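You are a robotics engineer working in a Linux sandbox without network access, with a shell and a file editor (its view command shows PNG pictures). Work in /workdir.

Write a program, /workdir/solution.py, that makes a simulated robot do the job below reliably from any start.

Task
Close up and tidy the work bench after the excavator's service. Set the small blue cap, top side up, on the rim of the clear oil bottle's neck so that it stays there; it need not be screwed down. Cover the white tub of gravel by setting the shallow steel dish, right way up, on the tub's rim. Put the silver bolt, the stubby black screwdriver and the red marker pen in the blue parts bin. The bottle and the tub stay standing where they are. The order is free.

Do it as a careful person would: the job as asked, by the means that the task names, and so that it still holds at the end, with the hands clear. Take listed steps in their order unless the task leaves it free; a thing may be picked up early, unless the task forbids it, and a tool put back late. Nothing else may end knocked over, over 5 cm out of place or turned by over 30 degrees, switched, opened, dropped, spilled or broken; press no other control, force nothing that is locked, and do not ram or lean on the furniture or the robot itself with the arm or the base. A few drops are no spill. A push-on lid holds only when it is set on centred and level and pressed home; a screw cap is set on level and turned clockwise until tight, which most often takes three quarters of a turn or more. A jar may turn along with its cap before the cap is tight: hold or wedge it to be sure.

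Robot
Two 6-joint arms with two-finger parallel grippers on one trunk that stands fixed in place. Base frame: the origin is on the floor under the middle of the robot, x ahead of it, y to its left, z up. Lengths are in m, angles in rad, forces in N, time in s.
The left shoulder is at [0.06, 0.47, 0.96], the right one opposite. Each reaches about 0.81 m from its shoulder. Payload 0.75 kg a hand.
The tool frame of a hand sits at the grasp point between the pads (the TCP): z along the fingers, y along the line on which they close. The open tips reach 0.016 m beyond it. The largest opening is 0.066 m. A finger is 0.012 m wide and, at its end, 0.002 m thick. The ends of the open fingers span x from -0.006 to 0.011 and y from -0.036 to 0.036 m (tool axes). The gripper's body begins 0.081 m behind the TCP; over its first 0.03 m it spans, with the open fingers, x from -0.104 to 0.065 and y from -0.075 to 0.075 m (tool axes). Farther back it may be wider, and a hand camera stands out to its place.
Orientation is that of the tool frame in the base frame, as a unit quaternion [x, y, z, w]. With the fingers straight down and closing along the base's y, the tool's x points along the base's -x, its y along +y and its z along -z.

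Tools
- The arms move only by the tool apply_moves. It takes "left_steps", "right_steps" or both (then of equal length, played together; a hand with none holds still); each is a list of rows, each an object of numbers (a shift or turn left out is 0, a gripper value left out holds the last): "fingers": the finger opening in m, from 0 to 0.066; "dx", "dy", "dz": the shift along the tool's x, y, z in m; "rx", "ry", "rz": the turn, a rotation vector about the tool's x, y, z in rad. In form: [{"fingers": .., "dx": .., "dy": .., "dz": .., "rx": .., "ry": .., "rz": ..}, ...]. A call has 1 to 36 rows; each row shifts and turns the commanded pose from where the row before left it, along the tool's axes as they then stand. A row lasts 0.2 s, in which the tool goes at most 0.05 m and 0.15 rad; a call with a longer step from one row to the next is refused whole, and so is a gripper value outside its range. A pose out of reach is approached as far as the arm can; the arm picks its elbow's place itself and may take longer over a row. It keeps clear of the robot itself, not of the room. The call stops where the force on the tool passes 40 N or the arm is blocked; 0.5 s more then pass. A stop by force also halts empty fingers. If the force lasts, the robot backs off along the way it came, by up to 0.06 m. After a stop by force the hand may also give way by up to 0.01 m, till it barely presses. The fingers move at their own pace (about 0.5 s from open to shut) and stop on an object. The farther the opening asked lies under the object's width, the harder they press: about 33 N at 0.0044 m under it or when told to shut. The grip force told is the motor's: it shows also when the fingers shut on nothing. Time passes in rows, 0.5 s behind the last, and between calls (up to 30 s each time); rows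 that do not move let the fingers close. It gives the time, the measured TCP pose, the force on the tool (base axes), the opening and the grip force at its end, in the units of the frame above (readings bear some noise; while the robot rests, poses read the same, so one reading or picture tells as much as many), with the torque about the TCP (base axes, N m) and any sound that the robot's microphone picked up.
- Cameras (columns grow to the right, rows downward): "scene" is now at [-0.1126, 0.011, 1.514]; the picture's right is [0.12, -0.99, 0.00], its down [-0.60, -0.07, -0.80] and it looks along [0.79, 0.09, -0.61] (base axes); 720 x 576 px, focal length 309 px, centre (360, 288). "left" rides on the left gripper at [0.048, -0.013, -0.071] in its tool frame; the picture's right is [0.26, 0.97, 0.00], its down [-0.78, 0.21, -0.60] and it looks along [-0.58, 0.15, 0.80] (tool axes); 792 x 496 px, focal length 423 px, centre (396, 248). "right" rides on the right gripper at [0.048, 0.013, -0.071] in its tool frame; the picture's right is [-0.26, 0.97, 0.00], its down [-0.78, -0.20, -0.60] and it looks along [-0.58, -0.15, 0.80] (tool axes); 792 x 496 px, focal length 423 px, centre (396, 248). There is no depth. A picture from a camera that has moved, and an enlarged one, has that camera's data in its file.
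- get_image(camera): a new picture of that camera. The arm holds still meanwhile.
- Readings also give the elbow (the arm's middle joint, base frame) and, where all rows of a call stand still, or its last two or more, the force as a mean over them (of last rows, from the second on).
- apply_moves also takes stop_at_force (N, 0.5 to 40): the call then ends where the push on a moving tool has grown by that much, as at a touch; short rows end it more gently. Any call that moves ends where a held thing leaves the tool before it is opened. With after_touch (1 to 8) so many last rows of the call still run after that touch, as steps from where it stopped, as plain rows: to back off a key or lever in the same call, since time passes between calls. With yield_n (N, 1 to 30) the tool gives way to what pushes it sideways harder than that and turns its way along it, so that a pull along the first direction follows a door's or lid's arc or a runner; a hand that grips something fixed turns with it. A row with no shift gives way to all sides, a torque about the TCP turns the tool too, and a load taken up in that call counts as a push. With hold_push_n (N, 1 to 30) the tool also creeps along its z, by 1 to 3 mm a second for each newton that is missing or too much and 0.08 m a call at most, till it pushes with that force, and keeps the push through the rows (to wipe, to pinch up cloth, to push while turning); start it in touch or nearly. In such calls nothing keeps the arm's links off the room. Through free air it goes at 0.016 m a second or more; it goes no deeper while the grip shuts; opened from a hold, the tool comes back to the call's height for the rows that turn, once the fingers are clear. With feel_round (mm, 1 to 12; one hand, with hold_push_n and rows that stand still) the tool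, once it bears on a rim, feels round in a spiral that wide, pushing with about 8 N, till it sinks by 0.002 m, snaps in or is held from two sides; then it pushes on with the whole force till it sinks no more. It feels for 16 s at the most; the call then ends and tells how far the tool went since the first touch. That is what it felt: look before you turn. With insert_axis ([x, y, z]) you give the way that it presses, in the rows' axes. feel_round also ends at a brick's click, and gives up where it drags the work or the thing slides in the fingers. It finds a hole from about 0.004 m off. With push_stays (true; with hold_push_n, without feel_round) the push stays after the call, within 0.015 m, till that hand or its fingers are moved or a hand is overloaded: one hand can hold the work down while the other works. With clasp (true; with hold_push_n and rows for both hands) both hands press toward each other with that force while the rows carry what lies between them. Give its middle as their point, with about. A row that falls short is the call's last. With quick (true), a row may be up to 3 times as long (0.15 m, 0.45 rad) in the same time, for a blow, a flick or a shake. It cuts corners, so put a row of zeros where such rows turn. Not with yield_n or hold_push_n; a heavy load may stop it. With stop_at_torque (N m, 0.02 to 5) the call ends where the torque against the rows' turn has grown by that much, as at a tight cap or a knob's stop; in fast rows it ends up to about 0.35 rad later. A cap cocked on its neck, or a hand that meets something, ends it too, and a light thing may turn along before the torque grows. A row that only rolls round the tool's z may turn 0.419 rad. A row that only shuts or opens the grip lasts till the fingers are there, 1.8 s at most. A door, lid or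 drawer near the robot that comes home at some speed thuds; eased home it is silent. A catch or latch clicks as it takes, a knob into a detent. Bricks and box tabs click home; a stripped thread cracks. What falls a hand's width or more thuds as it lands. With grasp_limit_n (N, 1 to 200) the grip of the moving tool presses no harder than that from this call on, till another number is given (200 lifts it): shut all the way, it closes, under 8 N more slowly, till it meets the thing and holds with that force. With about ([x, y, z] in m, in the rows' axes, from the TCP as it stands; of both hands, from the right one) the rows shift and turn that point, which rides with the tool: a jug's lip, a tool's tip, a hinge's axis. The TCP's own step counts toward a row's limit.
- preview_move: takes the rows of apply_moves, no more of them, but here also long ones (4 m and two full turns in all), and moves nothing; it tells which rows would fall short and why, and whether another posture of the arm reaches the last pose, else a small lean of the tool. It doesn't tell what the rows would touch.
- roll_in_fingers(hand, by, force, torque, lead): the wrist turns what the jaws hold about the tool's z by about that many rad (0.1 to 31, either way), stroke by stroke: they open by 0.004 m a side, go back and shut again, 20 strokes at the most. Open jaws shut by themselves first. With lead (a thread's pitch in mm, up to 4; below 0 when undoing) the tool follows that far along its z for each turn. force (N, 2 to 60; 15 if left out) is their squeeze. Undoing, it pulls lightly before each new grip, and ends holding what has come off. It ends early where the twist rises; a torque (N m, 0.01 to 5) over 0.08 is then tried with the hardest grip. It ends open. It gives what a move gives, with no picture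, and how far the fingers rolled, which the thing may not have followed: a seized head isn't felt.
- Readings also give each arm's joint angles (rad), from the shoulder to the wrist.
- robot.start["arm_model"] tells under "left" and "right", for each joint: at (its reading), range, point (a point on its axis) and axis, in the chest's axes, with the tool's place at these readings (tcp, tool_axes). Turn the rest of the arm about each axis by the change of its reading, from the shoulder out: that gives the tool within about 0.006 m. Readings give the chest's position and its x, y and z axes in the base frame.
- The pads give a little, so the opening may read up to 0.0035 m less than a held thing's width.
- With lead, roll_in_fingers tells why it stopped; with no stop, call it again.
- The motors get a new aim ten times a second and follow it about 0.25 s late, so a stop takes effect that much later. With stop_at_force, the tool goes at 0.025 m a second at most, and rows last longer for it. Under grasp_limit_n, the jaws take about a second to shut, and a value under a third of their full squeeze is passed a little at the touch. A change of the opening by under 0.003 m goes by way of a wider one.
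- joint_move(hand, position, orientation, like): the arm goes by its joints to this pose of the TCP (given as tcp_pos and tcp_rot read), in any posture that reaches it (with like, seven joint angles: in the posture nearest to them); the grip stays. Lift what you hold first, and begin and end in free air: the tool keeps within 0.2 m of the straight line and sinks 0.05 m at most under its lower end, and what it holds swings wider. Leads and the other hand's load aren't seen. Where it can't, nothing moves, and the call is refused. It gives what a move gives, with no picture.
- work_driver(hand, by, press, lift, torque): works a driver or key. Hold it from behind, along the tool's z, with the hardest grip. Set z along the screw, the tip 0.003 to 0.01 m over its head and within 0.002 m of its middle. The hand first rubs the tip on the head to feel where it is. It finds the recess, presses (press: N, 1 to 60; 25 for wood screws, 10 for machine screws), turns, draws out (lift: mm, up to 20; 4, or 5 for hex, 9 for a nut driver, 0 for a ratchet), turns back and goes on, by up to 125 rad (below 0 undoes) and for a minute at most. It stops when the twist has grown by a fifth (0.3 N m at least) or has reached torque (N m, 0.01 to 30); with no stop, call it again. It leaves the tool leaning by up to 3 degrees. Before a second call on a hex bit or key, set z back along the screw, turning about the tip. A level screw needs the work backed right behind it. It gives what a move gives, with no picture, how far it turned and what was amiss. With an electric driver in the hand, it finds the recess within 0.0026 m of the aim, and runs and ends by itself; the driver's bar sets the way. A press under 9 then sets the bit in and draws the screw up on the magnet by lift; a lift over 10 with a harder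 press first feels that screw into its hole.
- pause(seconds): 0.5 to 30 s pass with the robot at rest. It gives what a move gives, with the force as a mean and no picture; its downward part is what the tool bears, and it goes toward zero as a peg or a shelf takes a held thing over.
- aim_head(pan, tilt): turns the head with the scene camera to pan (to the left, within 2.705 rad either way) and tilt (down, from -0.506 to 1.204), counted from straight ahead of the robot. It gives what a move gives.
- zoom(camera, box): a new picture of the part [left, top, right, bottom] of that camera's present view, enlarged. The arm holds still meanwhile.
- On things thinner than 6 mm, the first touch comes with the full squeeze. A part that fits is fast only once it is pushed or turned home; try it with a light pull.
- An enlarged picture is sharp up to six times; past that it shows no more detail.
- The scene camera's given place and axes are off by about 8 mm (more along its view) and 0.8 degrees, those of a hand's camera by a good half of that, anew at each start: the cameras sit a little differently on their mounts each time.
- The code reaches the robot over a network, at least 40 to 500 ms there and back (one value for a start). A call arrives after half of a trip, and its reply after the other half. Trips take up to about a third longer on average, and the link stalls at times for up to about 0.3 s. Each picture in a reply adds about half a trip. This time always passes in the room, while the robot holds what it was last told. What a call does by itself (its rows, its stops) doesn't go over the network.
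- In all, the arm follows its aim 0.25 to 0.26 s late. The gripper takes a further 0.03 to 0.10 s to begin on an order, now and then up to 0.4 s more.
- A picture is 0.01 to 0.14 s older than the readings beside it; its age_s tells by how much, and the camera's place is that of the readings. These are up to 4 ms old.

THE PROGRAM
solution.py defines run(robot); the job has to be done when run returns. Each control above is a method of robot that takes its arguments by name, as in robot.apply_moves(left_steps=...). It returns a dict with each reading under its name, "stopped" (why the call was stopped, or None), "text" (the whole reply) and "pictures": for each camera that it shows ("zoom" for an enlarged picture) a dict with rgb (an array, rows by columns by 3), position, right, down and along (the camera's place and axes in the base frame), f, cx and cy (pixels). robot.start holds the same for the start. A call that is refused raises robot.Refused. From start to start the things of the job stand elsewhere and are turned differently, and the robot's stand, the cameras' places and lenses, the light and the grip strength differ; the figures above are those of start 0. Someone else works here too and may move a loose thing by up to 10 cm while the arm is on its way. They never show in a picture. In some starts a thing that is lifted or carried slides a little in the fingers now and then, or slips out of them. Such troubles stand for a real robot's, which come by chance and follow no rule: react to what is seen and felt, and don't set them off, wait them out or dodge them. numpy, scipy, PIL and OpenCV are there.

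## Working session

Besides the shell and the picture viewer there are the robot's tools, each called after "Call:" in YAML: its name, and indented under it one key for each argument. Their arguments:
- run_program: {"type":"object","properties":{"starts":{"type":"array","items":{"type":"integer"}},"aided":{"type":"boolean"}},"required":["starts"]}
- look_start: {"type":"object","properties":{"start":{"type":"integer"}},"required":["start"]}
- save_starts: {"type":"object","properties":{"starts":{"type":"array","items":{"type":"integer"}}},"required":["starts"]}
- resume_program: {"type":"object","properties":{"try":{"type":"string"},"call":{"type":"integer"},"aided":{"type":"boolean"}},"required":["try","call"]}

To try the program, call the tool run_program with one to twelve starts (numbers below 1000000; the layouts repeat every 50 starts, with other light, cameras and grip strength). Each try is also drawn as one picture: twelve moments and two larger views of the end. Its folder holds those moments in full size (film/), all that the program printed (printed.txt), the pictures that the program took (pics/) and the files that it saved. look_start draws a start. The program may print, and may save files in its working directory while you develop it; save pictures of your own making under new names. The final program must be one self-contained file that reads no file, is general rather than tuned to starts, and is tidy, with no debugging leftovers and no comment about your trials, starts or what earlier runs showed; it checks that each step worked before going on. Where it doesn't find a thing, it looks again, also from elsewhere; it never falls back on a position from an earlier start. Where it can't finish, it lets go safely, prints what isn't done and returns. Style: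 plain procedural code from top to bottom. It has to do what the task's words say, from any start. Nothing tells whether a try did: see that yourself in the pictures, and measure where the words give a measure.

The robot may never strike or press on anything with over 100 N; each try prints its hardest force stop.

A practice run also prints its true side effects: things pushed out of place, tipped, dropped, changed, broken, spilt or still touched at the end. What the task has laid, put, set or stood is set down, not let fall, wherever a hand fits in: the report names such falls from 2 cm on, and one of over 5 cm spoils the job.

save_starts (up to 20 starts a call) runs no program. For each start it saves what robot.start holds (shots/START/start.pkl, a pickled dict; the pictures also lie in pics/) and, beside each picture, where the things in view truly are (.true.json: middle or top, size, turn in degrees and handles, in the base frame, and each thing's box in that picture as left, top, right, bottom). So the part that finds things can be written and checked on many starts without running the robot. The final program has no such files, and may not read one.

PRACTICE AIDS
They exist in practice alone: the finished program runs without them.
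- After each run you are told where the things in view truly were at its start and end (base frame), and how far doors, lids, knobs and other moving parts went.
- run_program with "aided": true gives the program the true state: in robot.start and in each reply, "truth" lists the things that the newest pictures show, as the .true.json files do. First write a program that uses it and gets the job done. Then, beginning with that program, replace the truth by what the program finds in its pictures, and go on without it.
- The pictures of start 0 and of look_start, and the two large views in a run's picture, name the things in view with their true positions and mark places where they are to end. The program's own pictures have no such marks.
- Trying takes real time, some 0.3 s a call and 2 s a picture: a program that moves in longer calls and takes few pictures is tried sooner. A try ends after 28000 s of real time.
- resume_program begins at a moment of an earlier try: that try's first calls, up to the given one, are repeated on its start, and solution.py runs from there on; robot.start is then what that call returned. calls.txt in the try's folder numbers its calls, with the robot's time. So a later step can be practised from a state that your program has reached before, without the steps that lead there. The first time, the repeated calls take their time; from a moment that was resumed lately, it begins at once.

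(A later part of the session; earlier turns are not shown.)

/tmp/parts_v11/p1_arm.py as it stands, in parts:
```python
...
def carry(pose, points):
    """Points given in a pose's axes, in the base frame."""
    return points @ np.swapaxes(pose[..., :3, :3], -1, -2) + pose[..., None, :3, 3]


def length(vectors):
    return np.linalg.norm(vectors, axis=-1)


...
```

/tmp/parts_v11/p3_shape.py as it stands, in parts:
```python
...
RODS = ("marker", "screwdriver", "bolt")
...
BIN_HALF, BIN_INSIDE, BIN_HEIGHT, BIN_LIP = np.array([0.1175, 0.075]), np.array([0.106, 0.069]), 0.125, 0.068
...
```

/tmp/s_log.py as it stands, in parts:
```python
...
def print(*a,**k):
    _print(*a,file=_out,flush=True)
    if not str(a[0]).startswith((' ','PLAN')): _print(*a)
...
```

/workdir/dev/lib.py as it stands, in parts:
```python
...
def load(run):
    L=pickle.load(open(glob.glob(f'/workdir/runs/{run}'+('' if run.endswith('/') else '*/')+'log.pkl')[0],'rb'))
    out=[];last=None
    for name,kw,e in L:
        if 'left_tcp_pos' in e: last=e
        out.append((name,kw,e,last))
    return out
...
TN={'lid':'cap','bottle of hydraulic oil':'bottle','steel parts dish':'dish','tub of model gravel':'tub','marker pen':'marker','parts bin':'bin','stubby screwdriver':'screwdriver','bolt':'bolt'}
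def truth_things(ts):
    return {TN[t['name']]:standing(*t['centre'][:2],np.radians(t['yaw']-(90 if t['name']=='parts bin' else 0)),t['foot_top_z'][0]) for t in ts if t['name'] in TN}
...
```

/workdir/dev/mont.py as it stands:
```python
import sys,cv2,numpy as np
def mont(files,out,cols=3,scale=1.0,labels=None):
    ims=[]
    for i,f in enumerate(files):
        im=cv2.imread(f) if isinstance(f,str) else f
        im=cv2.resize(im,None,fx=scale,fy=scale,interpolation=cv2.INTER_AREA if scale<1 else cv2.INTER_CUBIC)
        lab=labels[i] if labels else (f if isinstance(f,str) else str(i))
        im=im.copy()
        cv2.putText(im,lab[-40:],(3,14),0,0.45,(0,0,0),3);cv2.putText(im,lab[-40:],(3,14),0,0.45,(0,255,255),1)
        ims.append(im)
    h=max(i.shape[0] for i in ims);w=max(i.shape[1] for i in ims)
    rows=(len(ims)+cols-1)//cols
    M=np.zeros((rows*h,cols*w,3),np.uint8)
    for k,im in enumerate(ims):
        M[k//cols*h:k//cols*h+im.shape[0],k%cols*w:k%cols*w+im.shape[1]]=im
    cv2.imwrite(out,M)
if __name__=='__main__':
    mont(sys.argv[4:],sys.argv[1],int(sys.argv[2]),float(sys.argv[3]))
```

Call:
run_program:
  starts: [162,163,164,165,166,167,168,170,171,172,173,174]
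  aided: true

```text
start 162: the program ran to its end; ended at 517 s after 396 calls; force stops 0; side effects: none; picture: runs/033_start162/film.png
truly, at the start (base frame, m): lid middle [0.49, -0.45, 0.908], turned -90.0 degrees; bottle of hydraulic oil middle [0.422, -0.384, 0.994], turned 9.0 degrees; steel parts dish middle [0.57, 0.01, 0.921], turned -90.0 degrees; tub of model gravel middle [0.441, -0.163, 0.943], turned -58.0 degrees; marker pen middle [0.392, 0.414, 0.909], turned 55.0 degrees; parts bin middle [0.511, 0.234, 0.962], turned -99.0 degrees; stubby screwdriver middle [0.344, 0.089, 0.916], turned -169.0 degrees; bolt middle [0.403, -0.042, 0.909], turned 172.0 degrees; kitchen scale tare button middle [0.584, 0.405, 0.919], slid to -0.0 (shut 0.0, open 0.002); right bench drawer middle [0.468, -0.32, 0.789], slid to 0.0 (shut 0.0, open 0.34); kitchen scale middle [0.67, 0.46, 0.909], turned -90.0 degrees
truly, at the end (base frame, m): lid middle [0.424, -0.381, 1.086], turned -154.0 degrees; bottle of hydraulic oil middle [0.424, -0.381, 0.994], turned 9.0 degrees; steel parts dish middle [0.437, -0.17, 0.996], turned -95.0 degrees; tub of model gravel middle [0.441, -0.163, 0.943], turned -58.0 degrees; marker pen middle [0.516, 0.232, 0.913], turned 118.0 degrees; parts bin middle [0.511, 0.234, 0.962], turned -99.0 degrees; stubby screwdriver middle [0.469, 0.243, 0.92], turned 87.0 degrees; bolt middle [0.539, 0.252, 0.91], turned -92.0 degrees; kitchen scale tare button middle [0.584, 0.405, 0.919], slid to -0.0 (shut 0.0, open 0.002)
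truly, parts that move: kitchen scale tare button slides from 0 (shut) to 2 (open) mm: -0 at the start, -0 to -0 on the way, -0 at the end; right bench drawer slides from 0 (shut) to 340 (open) mm: 0 at the start, 0 to 0 on the way, 0 at the end; left bench drawer slides from 0 (shut) to 340 (open) mm: 0 at the start, 0 to 0 on the way, 0 at the end; charger start key slides from 0 (shut) to 2 (open) mm: -0 at the start, -0 to -0 on the way, -0 at the end; oil flow dial turns from -120 (shut) to 120 (open) degrees: 0 at the start, 0 to 0 on the way, 0 at the end; transmitter power switch slides from -12 (shut) to 0 (open) mm: -0 at the start, -0 to -0 on the way, -0 at the end; right stick sideways turns from 0 (shut) to 25 (open) degrees: -0 at the start, -0 to -0 on the way, -0 at the end; left stick sideways turns from 0 (shut) to 25 (open) degrees: -0 at the start, -0 to -0 on the way, -0 at the end
Trying again: the cap does not come to rest where it should.
All done.

start 163: the program ran to its end; ended at 608 s after 403 calls; force stops 0; side effects: none; picture: runs/033_start163/film.png
truly, at the start (base frame, m): lid middle [0.49, -0.4, 0.908], turned -90.0 degrees; bottle of hydraulic oil middle [0.517, -0.156, 0.994], turned -40.0 degrees; steel parts dish middle [0.59, 0.053, 0.921], turned -89.0 degrees; tub of model gravel middle [0.358, -0.128, 0.943], turned 129.0 degrees; marker pen middle [0.521, 0.376, 0.909], turned 21.0 degrees; parts bin middle [0.525, 0.235, 0.962], turned -87.0 degrees; stubby screwdriver middle [0.432, 0.066, 0.916], turned -2.0 degrees; bolt middle [0.341, 0.103, 0.909], turned 98.0 degrees; kitchen scale tare button middle [0.584, 0.455, 0.919], slid to -0.0 (shut 0.0, open 0.002); left bench drawer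 middle [0.468, 0.315, 0.789], slid to 0.0 (shut 0.0, open 0.34); kitchen scale middle [0.67, 0.51, 0.909], turned -90.0 degrees
truly, at the end (base frame, m): lid middle [0.519, -0.157, 1.086], turned -65.0 degrees; bottle of hydraulic oil middle [0.519, -0.157, 0.994], turned -40.0 degrees; steel parts dish middle [0.358, -0.128, 0.996], turned -137.0 degrees; tub of model gravel middle [0.358, -0.128, 0.943], turned 129.0 degrees; marker pen middle [0.575, 0.245, 0.913], turned 127.0 degrees; parts bin middle [0.525, 0.233, 0.962], turned -87.0 degrees; stubby screwdriver middle [0.489, 0.232, 0.92], turned 94.0 degrees; bolt middle [0.549, 0.235, 0.912], turned -65.0 degrees
truly, parts that move: kitchen scale tare button slides from 0 (shut) to 2 (open) mm: -0 at the start, -0 to -0 on the way, -0 at the end; left bench drawer slides from 0 (shut) to 340 (open) mm: 0 at the start, 0 to 0 on the way, 0 at the end; charger start key slides from 0 (shut) to 2 (open) mm: -0 at the start, -0 to -0 on the way, -0 at the end; right bench drawer slides from 0 (shut) to 340 (open) mm: 0 at the start, 0 to 0 on the way, 0 at the end; oil flow dial turns from -120 (shut) to 120 (open) degrees: 0 at the start, 0 to 0 on the way, 0 at the end; transmitter power switch slides from -12 (shut) to 0 (open) mm: -0 at the start, -0 to -0 on the way, -0 at the end; right stick turns from 0 (shut) to 25 (open) degrees: 0 at the start, 0 to 0 on the way, 0 at the end; right stick sideways turns from 0 (shut) to 25 (open) degrees: -0 at the start, -0 to -0 on the way, -0 at the end
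Starting over: the marker is not where it was.
All done.

start 164: the program ran to its end; ended at 515 s after 285 calls; force stops 0; side effects: none; picture: runs/033_start164/film.png
truly, at the start (base frame, m): lid middle [0.54, -0.3, 0.908], turned -90.0 degrees; bottle of hydraulic oil middle [0.452, -0.133, 0.994], turned -70.0 degrees; steel parts dish middle [0.62, 0.16, 0.921], turned -90.0 degrees; tub of model gravel middle [0.566, -0.004, 0.943], turned -78.0 degrees; marker pen middle [0.438, 0.493, 0.909], turned -175.0 degrees; parts bin middle [0.536, 0.349, 0.962], turned -79.0 degrees; stubby screwdriver middle [0.441, 0.163, 0.916], turned 85.0 degrees; bolt middle [0.438, -0.024, 0.909], turned 145.0 degrees
truly, at the end (base frame, m): lid middle [0.452, -0.133, 1.086], turned -68.0 degrees; bottle of hydraulic oil middle [0.452, -0.133, 0.994], turned -70.0 degrees; steel parts dish middle [0.564, 0.003, 0.996], turned -155.0 degrees; tub of model gravel middle [0.566, -0.004, 0.943], turned -78.0 degrees; marker pen middle [0.552, 0.36, 0.912], turned -116.0 degrees; parts bin middle [0.536, 0.349, 0.962], turned -79.0 degrees; stubby screwdriver middle [0.505, 0.345, 0.92], turned -89.0 degrees; bolt middle [0.603, 0.335, 0.911], turned 115.0 degrees; kitchen scale tare button middle [0.634, 0.555, 0.919], slid to -0.0 (shut 0.0, open 0.002)
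truly, parts that move: kitchen scale tare button slides from 0 (shut) to 2 (open) mm: -0 at the start, -0 to -0 on the way, -0 at the end; left bench drawer slides from 0 (shut) to 340 (open) mm: 0 at the start, 0 to 0 on the way, 0 at the end; charger start key slides from 0 (shut) to 2 (open) mm: -0 at the start, -0 to -0 on the way, -0 at the end; oil flow dial turns from -120 (shut) to 120 (open) degrees: 0 at the start, 0 to 0 on the way, 0 at the end; transmitter power switch slides from -12 (shut) to 0 (open) mm: -0 at the start, -0 to -0 on the way, -0 at the end; right stick turns from 0 (shut) to 25 (open) degrees: 0 at the start, 0 to 0 on the way, 0 at the end; right stick sideways turns from 0 (shut) to 25 (open) degrees: -0 at the start, -0 to -0 on the way, -0 at the end; right bench drawer slides from 0 (shut) to 340 (open) mm: 0 at the start, 0 to 0 on the way, 0 at the end
All done.

start 165: the program ran to its end; ended at 479 s after 303 calls; force stops 0; side effects: none; picture: runs/033_start165/film.png
truly, at the start (base frame, m): lid middle [0.59, -0.45, 0.908], turned -90.0 degrees; bottle of hydraulic oil middle [0.456, -0.356, 0.994], turned -79.0 degrees; steel parts dish middle [0.675, -0.1, 0.921], turned -175.0 degrees; tub of model gravel middle [0.478, -0.145, 0.943], turned -25.0 degrees; marker pen middle [0.547, 0.461, 0.909], turned -117.0 degrees; parts bin middle [0.541, 0.222, 0.962], turned 179.0 degrees; stubby screwdriver middle [0.465, 0.052, 0.916], turned -1.0 degrees; bolt middle [0.475, -0.038, 0.909], turned 8.0 degrees
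truly, at the end (base frame, m): lid middle [0.456, -0.356, 1.086], turned -95.0 degrees; bottle of hydraulic oil middle [0.456, -0.356, 0.994], turned -79.0 degrees; steel parts dish middle [0.479, -0.145, 0.996], turned 172.0 degrees; tub of model gravel middle [0.478, -0.145, 0.943], turned -25.0 degrees; marker pen middle [0.537, 0.222, 0.914], turned -146.0 degrees; parts bin middle [0.538, 0.225, 0.962], turned 179.0 degrees; stubby screwdriver middle [0.512, 0.157, 0.92], turned -144.0 degrees; bolt middle [0.52, 0.277, 0.912], turned -1.0 degrees
truly, parts that move: kitchen scale tare button slides from 0 (shut) to 2 (open) mm: -0 at the start, -0 to -0 on the way, -0 at the end; left bench drawer slides from 0 (shut) to 340 (open) mm: 0 at the start, 0 to 0 on the way, 0 at the end; charger start key slides from 0 (shut) to 2 (open) mm: -0 at the start, -0 to -0 on the way, -0 at the end; right bench drawer slides from 0 (shut) to 340 (open) mm: 0 at the start, 0 to 0 on the way, 0 at the end; left stick turns from 0 (shut) to 25 (open) degrees: 0 at the start, 0 to 0 on the way, 0 at the end; left stick sideways turns from 0 (shut) to 25 (open) degrees: -0 at the start, -0 to -0 on the way, -0 at the end
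Starting over: the marker is not where it was.
All done.

start 166: the program ran to its end; ended at 530 s after 322 calls; force stops 0; side effects: none; picture: runs/033_start166/film.png
truly, at the start (base frame, m): lid middle [0.54, -0.35, 0.908], turned -90.0 degrees; bottle of hydraulic oil middle [0.405, -0.115, 0.994], turned 167.0 degrees; steel parts dish middle [0.624, 0.118, 0.921], turned -170.0 degrees; tub of model gravel middle [0.599, -0.163, 0.943], turned -54.0 degrees; marker pen middle [0.517, 0.497, 0.909], turned 30.0 degrees; parts bin middle [0.555, 0.298, 0.962], turned -91.0 degrees; stubby screwdriver middle [0.371, 0.17, 0.916], turned 98.0 degrees; bolt middle [0.46, 0.086, 0.909], turned -7.0 degrees
truly, at the end (base frame, m): lid middle [0.405, -0.115, 1.086], turned -59.0 degrees; bottle of hydraulic oil middle [0.405, -0.115, 0.994], turned 167.0 degrees; steel parts dish middle [0.6, -0.163, 0.996], turned 171.0 degrees; tub of model gravel middle [0.599, -0.163, 0.943], turned -54.0 degrees; marker pen middle [0.55, 0.298, 0.913], turned -54.0 degrees; parts bin middle [0.555, 0.298, 0.962], turned -91.0 degrees; stubby screwdriver middle [0.503, 0.294, 0.92], turned 104.0 degrees; bolt middle [0.597, 0.317, 0.913], turned 67.0 degrees
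truly, parts that move: kitchen scale tare button slides from 0 (shut) to 2 (open) mm: -0 at the start, -0 to -0 on the way, -0 at the end; left bench drawer slides from 0 (shut) to 340 (open) mm: 0 at the start, 0 to 0 on the way, 0 at the end; charger start key slides from 0 (shut) to 2 (open) mm: -0 at the start, -0 to -0 on the way, -0 at the end; oil flow dial turns from -120 (shut) to 120 (open) degrees: 0 at the start, 0 to 0 on the way, 0 at the end; right bench drawer slides from 0 (shut) to 340 (open) mm: 0 at the start, 0 to 0 on the way, 0 at the end; transmitter power switch slides from -12 (shut) to 0 (open) mm: -0 at the start, -0 to -0 on the way, -0 at the end; right stick turns from 0 (shut) to 25 (open) degrees: 0 at the start, 0 to 0 on the way, 0 at the end; right stick sideways turns from 0 (shut) to 25 (open) degrees: -0 at the start, -0 to -0 on the way, -0 at the end
All done.

start 167: the program ran to its end; ended at 499 s after 303 calls; force stops 0; side effects: none; picture: runs/033_start167/film.png
truly, at the start (base frame, m): lid middle [0.54, -0.45, 0.908], turned -90.0 degrees; bottle of hydraulic oil middle [0.58, -0.314, 0.994], turned -116.0 degrees; steel parts dish middle [0.607, -0.01, 0.921], turned -79.0 degrees; tub of model gravel middle [0.533, -0.187, 0.943], turned 170.0 degrees; marker pen middle [0.412, 0.393, 0.909], turned 106.0 degrees; parts bin middle [0.626, 0.239, 0.962], turned -76.0 degrees; stubby screwdriver middle [0.381, 0.054, 0.916], turned -83.0 degrees; bolt middle [0.374, -0.138, 0.909], turned -102.0 degrees; kitchen scale tare button middle [0.634, 0.405, 0.919], slid to -0.0 (shut 0.0, open 0.002)
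truly, at the end (base frame, m): lid middle [0.58, -0.313, 1.086], turned -76.0 degrees; bottle of hydraulic oil middle [0.58, -0.313, 0.994], turned -115.0 degrees; steel parts dish middle [0.533, -0.184, 0.996], turned -67.0 degrees; tub of model gravel middle [0.534, -0.187, 0.943], turned 170.0 degrees; marker pen middle [0.601, 0.232, 0.913], turned -43.0 degrees; parts bin middle [0.626, 0.239, 0.962], turned -76.0 degrees; stubby screwdriver middle [0.636, 0.261, 0.92], turned -60.0 degrees; bolt middle [0.7, 0.226, 0.913], turned -48.0 degrees
truly, parts that move: kitchen scale tare button slides from 0 (shut) to 2 (open) mm: -0 at the start, -0 to -0 on the way, -0 at the end; left bench drawer slides from 0 (shut) to 340 (open) mm: 0 at the start, 0 to 0 on the way, 0 at the end; right bench drawer slides from 0 (shut) to 340 (open) mm: 0 at the start, 0 to 0 on the way, 0 at the end; degreaser spray trigger turns from 0 (shut) to 20 (open) degrees: -0 at the start, -0 to -0 on the way, -0 at the end; right stick sideways turns from 0 (shut) to 25 (open) degrees: -0 at the start, -0 to -0 on the way, -0 at the end; left stick sideways turns from 0 (shut) to 25 (open) degrees: -0 at the start, -0 to -0 on the way, -0 at the end; transmitter power switch slides from -12 (shut) to 0 (open) mm: -0 at the start, -0 to -0 on the way, -0 at the end; left stick turns from 0 (shut) to 25 (open) degrees: 0 at the start, 0 to 0 on the way, 0 at the end
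Starting over: the screwdriver needs another grip.
All done.

start 168: the program ran to its end; ended at 411 s after 335 calls; force stops 0; side effects: none; picture: runs/033_start168/film.png
truly, at the start (base frame, m): lid middle [0.44, -0.3, 0.908], turned -90.0 degrees; bottle of hydraulic oil middle [0.397, -0.121, 0.994], turned 89.0 degrees; steel parts dish middle [0.543, 0.154, 0.921], turned 6.0 degrees; tub of model gravel middle [0.458, -0.004, 0.943], turned 179.0 degrees; marker pen middle [0.318, 0.573, 0.909], turned -140.0 degrees; parts bin middle [0.457, 0.388, 0.962], turned -103.0 degrees; stubby screwdriver middle [0.312, 0.196, 0.916], turned -78.0 degrees; bolt middle [0.394, 0.117, 0.909], turned 41.0 degrees
truly, at the end (base frame, m): lid middle [0.397, -0.121, 1.086], turned -67.0 degrees; bottle of hydraulic oil middle [0.397, -0.121, 0.994], turned 89.0 degrees; steel parts dish middle [0.458, -0.001, 0.996], turned -29.0 degrees; tub of model gravel middle [0.458, -0.004, 0.943], turned 179.0 degrees; marker pen middle [0.452, 0.391, 0.913], turned 105.0 degrees; parts bin middle [0.457, 0.388, 0.962], turned -103.0 degrees; stubby screwdriver middle [0.486, 0.391, 0.925], turned -122.0 degrees; left bench drawer middle [0.418, 0.415, 0.789], slid to 0.0 (shut 0.0, open 0.34)
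truly, parts that move: kitchen scale tare button slides from 0 (shut) to 2 (open) mm: -0 at the start, -0 to -0 on the way, -0 at the end; left bench drawer slides from 0 (shut) to 340 (open) mm: 0 at the start, 0 to 0 on the way, 0 at the end; charger start key slides from 0 (shut) to 2 (open) mm: -0 at the start, -0 to -0 on the way, -0 at the end; oil flow dial turns from -120 (shut) to 120 (open) degrees: 0 at the start, 0 to 0 on the way, 0 at the end; transmitter power switch slides from -12 (shut) to 0 (open) mm: -0 at the start, -0 to -0 on the way, -0 at the end; right stick turns from 0 (shut) to 25 (open) degrees: 0 at the start, 0 to 0 on the way, 0 at the end; right stick sideways turns from 0 (shut) to 25 (open) degrees: -0 at the start, -0 to -0 on the way, -0 at the end; right track lever turns from 0 (shut) to 25 (open) degrees: 0 at the start, 0 to 0 on the way, 0 at the end
All done.

start 170: the program ran to its end; ended at 424 s after 292 calls; force stops 0; side effects: none; picture: runs/033_start170/film.png
truly, at the start (base frame, m): lid middle [0.44, -0.4, 0.908], turned -90.0 degrees; bottle of hydraulic oil middle [0.311, -0.164, 0.994], turned -169.0 degrees; steel parts dish middle [0.548, 0.055, 0.921], turned -92.0 degrees; tub of model gravel middle [0.483, -0.199, 0.943], turned 114.0 degrees; marker pen middle [0.435, 0.514, 0.909], turned 57.0 degrees; parts bin middle [0.463, 0.275, 0.962], turned 76.0 degrees; stubby screwdriver middle [0.296, -0.022, 0.916], turned -136.0 degrees; bolt middle [0.392, 0.014, 0.909], turned 50.0 degrees; kitchen scale tare button middle [0.534, 0.455, 0.919], slid to -0.0 (shut 0.0, open 0.002); kitchen scale middle [0.62, 0.51, 0.909], turned -90.0 degrees; left bench drawer middle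 [0.418, 0.315, 0.789], slid to 0.0 (shut 0.0, open 0.34); right bench drawer middle [0.418, -0.27, 0.789], slid to 0.0 (shut 0.0, open 0.34)
truly, at the end (base frame, m): lid middle [0.311, -0.164, 1.086], turned -50.0 degrees; bottle of hydraulic oil middle [0.311, -0.164, 0.994], turned -169.0 degrees; steel parts dish middle [0.481, -0.196, 0.996], turned -127.0 degrees; tub of model gravel middle [0.483, -0.199, 0.943], turned 114.0 degrees; marker pen middle [0.465, 0.277, 0.913], turned 107.0 degrees; parts bin middle [0.463, 0.275, 0.962], turned 76.0 degrees; stubby screwdriver middle [0.51, 0.271, 0.92], turned -102.0 degrees; bolt middle [0.436, 0.253, 0.913], turned 96.0 degrees; kitchen scale middle [0.62, 0.51, 0.909], turned -90.0 degrees; left bench drawer middle [0.418, 0.315, 0.789], slid to 0.0 (shut 0.0, open 0.34)
truly, parts that move: kitchen scale tare button slides from 0 (shut) to 2 (open) mm: -0 at the start, -0 to -0 on the way, -0 at the end; left bench drawer slides from 0 (shut) to 340 (open) mm: 0 at the start, 0 to 0 on the way, 0 at the end; right bench drawer slides from 0 (shut) to 340 (open) mm: 0 at the start, 0 to 0 on the way, 0 at the end; charger start key slides from 0 (shut) to 2 (open) mm: -0 at the start, -0 to -0 on the way, -0 at the end; oil flow dial turns from -120 (shut) to 120 (open) degrees: 0 at the start, 0 to 0 on the way, 0 at the end; transmitter power switch slides from -12 (shut) to 0 (open) mm: -0 at the start, -0 to -0 on the way, -0 at the end; right stick turns from 0 (shut) to 25 (open) degrees: 0 at the start, 0 to 0 on the way, 0 at the end; left stick turns from 0 (shut) to 25 (open) degrees: 0 at the start, 0 to 0 on the way, 0 at the end
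All done.

start 171: the program ran to its end; ended at 542 s after 351 calls; force stops 0; side effects: none; picture: runs/033_start171/film.png
truly, at the start (base frame, m): lid middle [0.54, -0.4, 0.908], turned -90.0 degrees; bottle of hydraulic oil middle [0.504, -0.307, 0.994], turned 34.0 degrees; steel parts dish middle [0.62, 0.06, 0.921], turned -90.0 degrees; tub of model gravel middle [0.422, -0.161, 0.943], turned -34.0 degrees; marker pen middle [0.446, 0.43, 0.909], turned 75.0 degrees; parts bin middle [0.57, 0.247, 0.962], turned 100.0 degrees; stubby screwdriver middle [0.393, 0.191, 0.916], turned -70.0 degrees; bolt middle [0.41, -0.014, 0.909], turned 19.0 degrees; kitchen scale tare button middle [0.634, 0.455, 0.919], slid to -0.0 (shut 0.0, open 0.002)
truly, at the end (base frame, m): lid middle [0.506, -0.308, 1.086], turned -125.0 degrees; bottle of hydraulic oil middle [0.506, -0.308, 0.994], turned 35.0 degrees; steel parts dish middle [0.422, -0.157, 0.996], turned -144.0 degrees; tub of model gravel middle [0.422, -0.161, 0.943], turned -34.0 degrees; parts bin middle [0.57, 0.247, 0.962], turned 100.0 degrees; stubby screwdriver middle [0.617, 0.25, 0.92], turned -90.0 degrees
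truly, parts that move: kitchen scale tare button slides from 0 (shut) to 2 (open) mm: -0 at the start, -0 to -0 on the way, -0 at the end; left bench drawer slides from 0 (shut) to 340 (open) mm: 0 at the start, 0 to 0 on the way, 0 at the end; charger start key slides from 0 (shut) to 2 (open) mm: -0 at the start, -0 to -0 on the way, -0 at the end; right bench drawer slides from 0 (shut) to 340 (open) mm: 0 at the start, 0 to 0 on the way, 0 at the end; oil flow dial turns from -120 (shut) to 120 (open) degrees: 0 at the start, 0 to 0 on the way, 0 at the end; transmitter power switch slides from -12 (shut) to 0 (open) mm: -0 at the start, -0 to -0 on the way, -0 at the end; right stick sideways turns from 0 (shut) to 25 (open) degrees: -0 at the start, -0 to -0 on the way, -0 at the end; right stick turns from 0 (shut) to 25 (open) degrees: 0 at the start, 0 to 0 on the way, 0 at the end
Starting over: the screwdriver has moved.
Starting over: the bolt is not where it was.
All done.

start 172: the program ran to its end; ended at 415 s after 302 calls; force stops 0; side effects: none; picture: runs/033_start172/film.png
truly, at the start (base frame, m): lid middle [0.54, -0.4, 0.908], turned -90.0 degrees; bottle of hydraulic oil middle [0.637, -0.272, 0.994], turned -92.0 degrees; steel parts dish middle [0.629, -0.055, 0.921], turned -10.0 degrees; tub of model gravel middle [0.401, -0.137, 0.943], turned 169.0 degrees; marker pen middle [0.372, 0.478, 0.909], turned -78.0 degrees; parts bin middle [0.535, 0.281, 0.962], turned -94.0 degrees; stubby screwdriver middle [0.402, 0.116, 0.916], turned -74.0 degrees; bolt middle [0.477, 0.108, 0.909], turned 90.0 degrees; kitchen scale tare button middle [0.634, 0.455, 0.919], slid to -0.0 (shut 0.0, open 0.002)
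truly, at the end (base frame, m): lid middle [0.637, -0.272, 1.086], turned -109.0 degrees; bottle of hydraulic oil middle [0.637, -0.272, 0.994], turned -92.0 degrees; steel parts dish middle [0.407, -0.133, 0.996], turned 32.0 degrees; tub of model gravel middle [0.401, -0.137, 0.943], turned 169.0 degrees; marker pen middle [0.535, 0.281, 0.913], turned 118.0 degrees; parts bin middle [0.535, 0.281, 0.962], turned -94.0 degrees; stubby screwdriver middle [0.482, 0.279, 0.92], turned 99.0 degrees; bolt middle [0.582, 0.287, 0.911], turned 114.0 degrees
truly, parts that move: kitchen scale tare button slides from 0 (shut) to 2 (open) mm: -0 at the start, -0 to -0 on the way, -0 at the end; left bench drawer slides from 0 (shut) to 340 (open) mm: 0 at the start, 0 to 0 on the way, 0 at the end; charger start key slides from 0 (shut) to 2 (open) mm: -0 at the start, -0 to -0 on the way, -0 at the end; right bench drawer slides from 0 (shut) to 340 (open) mm: 0 at the start, 0 to 0 on the way, 0 at the end; oil flow dial turns from -120 (shut) to 120 (open) degrees: 0 at the start, 0 to 0 on the way, 0 at the end; right stick sideways turns from 0 (shut) to 25 (open) degrees: -0 at the start, -0 to -0 on the way, -0 at the end; right stick turns from 0 (shut) to 25 (open) degrees: 0 at the start, 0 to 0 on the way, 0 at the end; right track lever turns from 0 (shut) to 25 (open) degrees: 0 at the start, 0 to 0 on the way, 0 at the end
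Starting over: the screwdriver needs another grip.
All done.

start 173: the program ran to its end; ended at 528 s after 317 calls; force stops 1, the hardest at 40 N; side effects: none; picture: runs/033_start173/film.png
truly, at the start (base frame, m): lid middle [0.54, -0.35, 0.908], turned -90.0 degrees; bottle of hydraulic oil middle [0.562, -0.236, 0.994], turned 161.0 degrees; steel parts dish middle [0.615, 0.114, 0.921], turned -22.0 degrees; tub of model gravel middle [0.549, -0.078, 0.943], turned 27.0 degrees; marker pen middle [0.499, 0.546, 0.909], turned 173.0 degrees; parts bin middle [0.584, 0.34, 0.962], turned 82.0 degrees; stubby screwdriver middle [0.422, 0.153, 0.916], turned 176.0 degrees; bolt middle [0.4, 0.072, 0.909], turned -79.0 degrees; kitchen scale tare button middle [0.634, 0.505, 0.919], slid to -0.0 (shut 0.0, open 0.002); left bench drawer middle [0.518, 0.365, 0.789], slid to 0.0 (shut 0.0, open 0.34)
truly, at the end (base frame, m): lid middle [0.562, -0.236, 1.086], turned -77.0 degrees; bottle of hydraulic oil middle [0.562, -0.236, 0.994], turned 161.0 degrees; steel parts dish middle [0.549, -0.078, 0.996], turned -79.0 degrees; tub of model gravel middle [0.549, -0.078, 0.943], turned 27.0 degrees; marker pen middle [0.622, 0.338, 0.913], turned 117.0 degrees; parts bin middle [0.584, 0.34, 0.962], turned 82.0 degrees; bolt middle [0.671, 0.356, 0.913], turned 64.0 degrees
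truly, parts that move: kitchen scale tare button slides from 0 (shut) to 2 (open) mm: -0 at the start, -0 to -0 on the way, -0 at the end; left bench drawer slides from 0 (shut) to 340 (open) mm: 0 at the start, 0 to 0 on the way, 0 at the end; charger start key slides from 0 (shut) to 2 (open) mm: -0 at the start, -0 to -0 on the way, -0 at the end; oil flow dial turns from -120 (shut) to 120 (open) degrees: 0 at the start, 0 to 0 on the way, 0 at the end; right bench drawer slides from 0 (shut) to 340 (open) mm: 0 at the start, 0 to 0 on the way, 0 at the end; transmitter power switch slides from -12 (shut) to 0 (open) mm: -0 at the start, -0 to -0 on the way, -0 at the end; right stick turns from 0 (shut) to 25 (open) degrees: 0 at the start, 0 to 0 on the way, 0 at the end; right stick sideways turns from 0 (shut) to 25 (open) degrees: -0 at the start, -0 to -0 on the way, -0 at the end
Starting over: the screwdriver has slipped out of the fingers.
All done.

start 174: the program ran to its end; ended at 451 s after 313 calls; force stops 0; side effects: none; picture: runs/033_start174/film.png
truly, at the start (base frame, m): lid middle [0.49, -0.45, 0.908], turned -90.0 degrees; bottle of hydraulic oil middle [0.568, -0.29, 0.994], turned 27.0 degrees; steel parts dish middle [0.57, 0.01, 0.921], turned -90.0 degrees; tub of model gravel middle [0.435, -0.173, 0.943], turned 175.0 degrees; marker pen middle [0.366, 0.447, 0.909], turned 99.0 degrees; parts bin middle [0.51, 0.21, 0.962], turned -90.0 degrees; stubby screwdriver middle [0.337, 0.143, 0.916], turned 104.0 degrees; bolt middle [0.32, 0.028, 0.909], turned 67.0 degrees; kitchen scale tare button middle [0.584, 0.405, 0.919], slid to -0.0 (shut 0.0, open 0.002); right bench drawer middle [0.468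, -0.32, 0.789], slid to 0.0 (shut 0.0, open 0.34); kitchen scale middle [0.67, 0.46, 0.909], turned -90.0 degrees
truly, at the end (base frame, m): lid middle [0.571, -0.292, 1.086], turned -71.0 degrees; bottle of hydraulic oil middle [0.571, -0.292, 0.994], turned 27.0 degrees; steel parts dish middle [0.435, -0.177, 0.996], turned -102.0 degrees; tub of model gravel middle [0.435, -0.173, 0.943], turned 175.0 degrees; marker pen middle [0.486, 0.205, 0.914], turned 120.0 degrees; parts bin middle [0.51, 0.21, 0.962], turned -90.0 degrees; stubby screwdriver middle [0.535, 0.205, 0.92], turned -95.0 degrees; bolt middle [0.457, 0.18, 0.913], turned 95.0 degrees
truly, parts that move: kitchen scale tare button slides from 0 (shut) to 2 (open) mm: -0 at the start, -0 to -0 on the way, -0 at the end; right bench drawer slides from 0 (shut) to 340 (open) mm: 0 at the start, 0 to 0 on the way, 0 at the end; left bench drawer slides from 0 (shut) to 340 (open) mm: 0 at the start, 0 to 0 on the way, 0 at the end; charger start key slides from 0 (shut) to 2 (open) mm: -0 at the start, -0 to -0 on the way, -0 at the end; oil flow dial turns from -120 (shut) to 120 (open) degrees: 0 at the start, 0 to 0 on the way, 0 at the end; transmitter power switch slides from -12 (shut) to 0 (open) mm: -0 at the start, -0 to -0 on the way, -0 at the end; right stick sideways turns from 0 (shut) to 25 (open) degrees: -0 at the start, -0 to -0 on the way, -0 at the end; right stick turns from 0 (shut) to 25 (open) degrees: 0 at the start, 0 to 0 on the way, 0 at the end
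Starting over: the marker is not where it was.
All done.
```

```bash
cd /workdir && cat > dev/judge.py <<'E'
exec(open('/workdir/dev/lib.py').read())
for d in sorted(sum([glob.glob(f'/workdir/runs/{a}*/log.pkl') for a in sys.argv[1:]],[])):
    run=d.split('/')[-2]; T={}
    for n,kw,e,last in load(run+'/'):
        T.update({TN[t['name']]:t for t in e.get('truth') or [] if t['name'] in TN})
    B=truth_things([T['bin']])['bin']; c=lambda n:np.array(T[n]['centre'])
    ok={r:bool((np.abs(carry(np.linalg.inv(B),c(r)[None])[0,:2])<BIN_INSIDE).all() and c(r)[2]<0.97) for r in RODS}
    ok['cap']=length((c('cap')-c('bottle'))[:2])<0.003 and abs(c('cap')[2]-1.086)<0.0015 and T['cap']['tilt']<4
    ok['dish']=length((c('dish')-c('tub'))[:2])<0.011 and abs(c('dish')[2]-0.996)<0.0015 and T['dish']['tilt']<3
    print(run[4:],'ok' if all(ok.values()) else ('BAD',{k:(T[k]['centre'],T[k]['tilt']) for k in ok if not ok[k]}),'(%.0f)'%(1000*length((c('dish')-c('tub'))[:2])),end='; ')
E
python3 dev/judge.py 031 033
```

```text
start152 ok (1); start160 ok (5); start161 ok (4); start169 ok (3); start182 ok (0); start188 ok (7); start200 ok (8); start201 ok (6); start202 ok (1); start203 ok (4); start252 ok (6); start302 ok (2); start162 ok (8); start163 ok (0); start164 ok (7); start165 ok (1); start166 ok (1); start167 ok (3); start168 ok (3); start170 ok (4); start171 ok (4); start172 ok (7); start173 ok (0); start174 ok (4); 
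```

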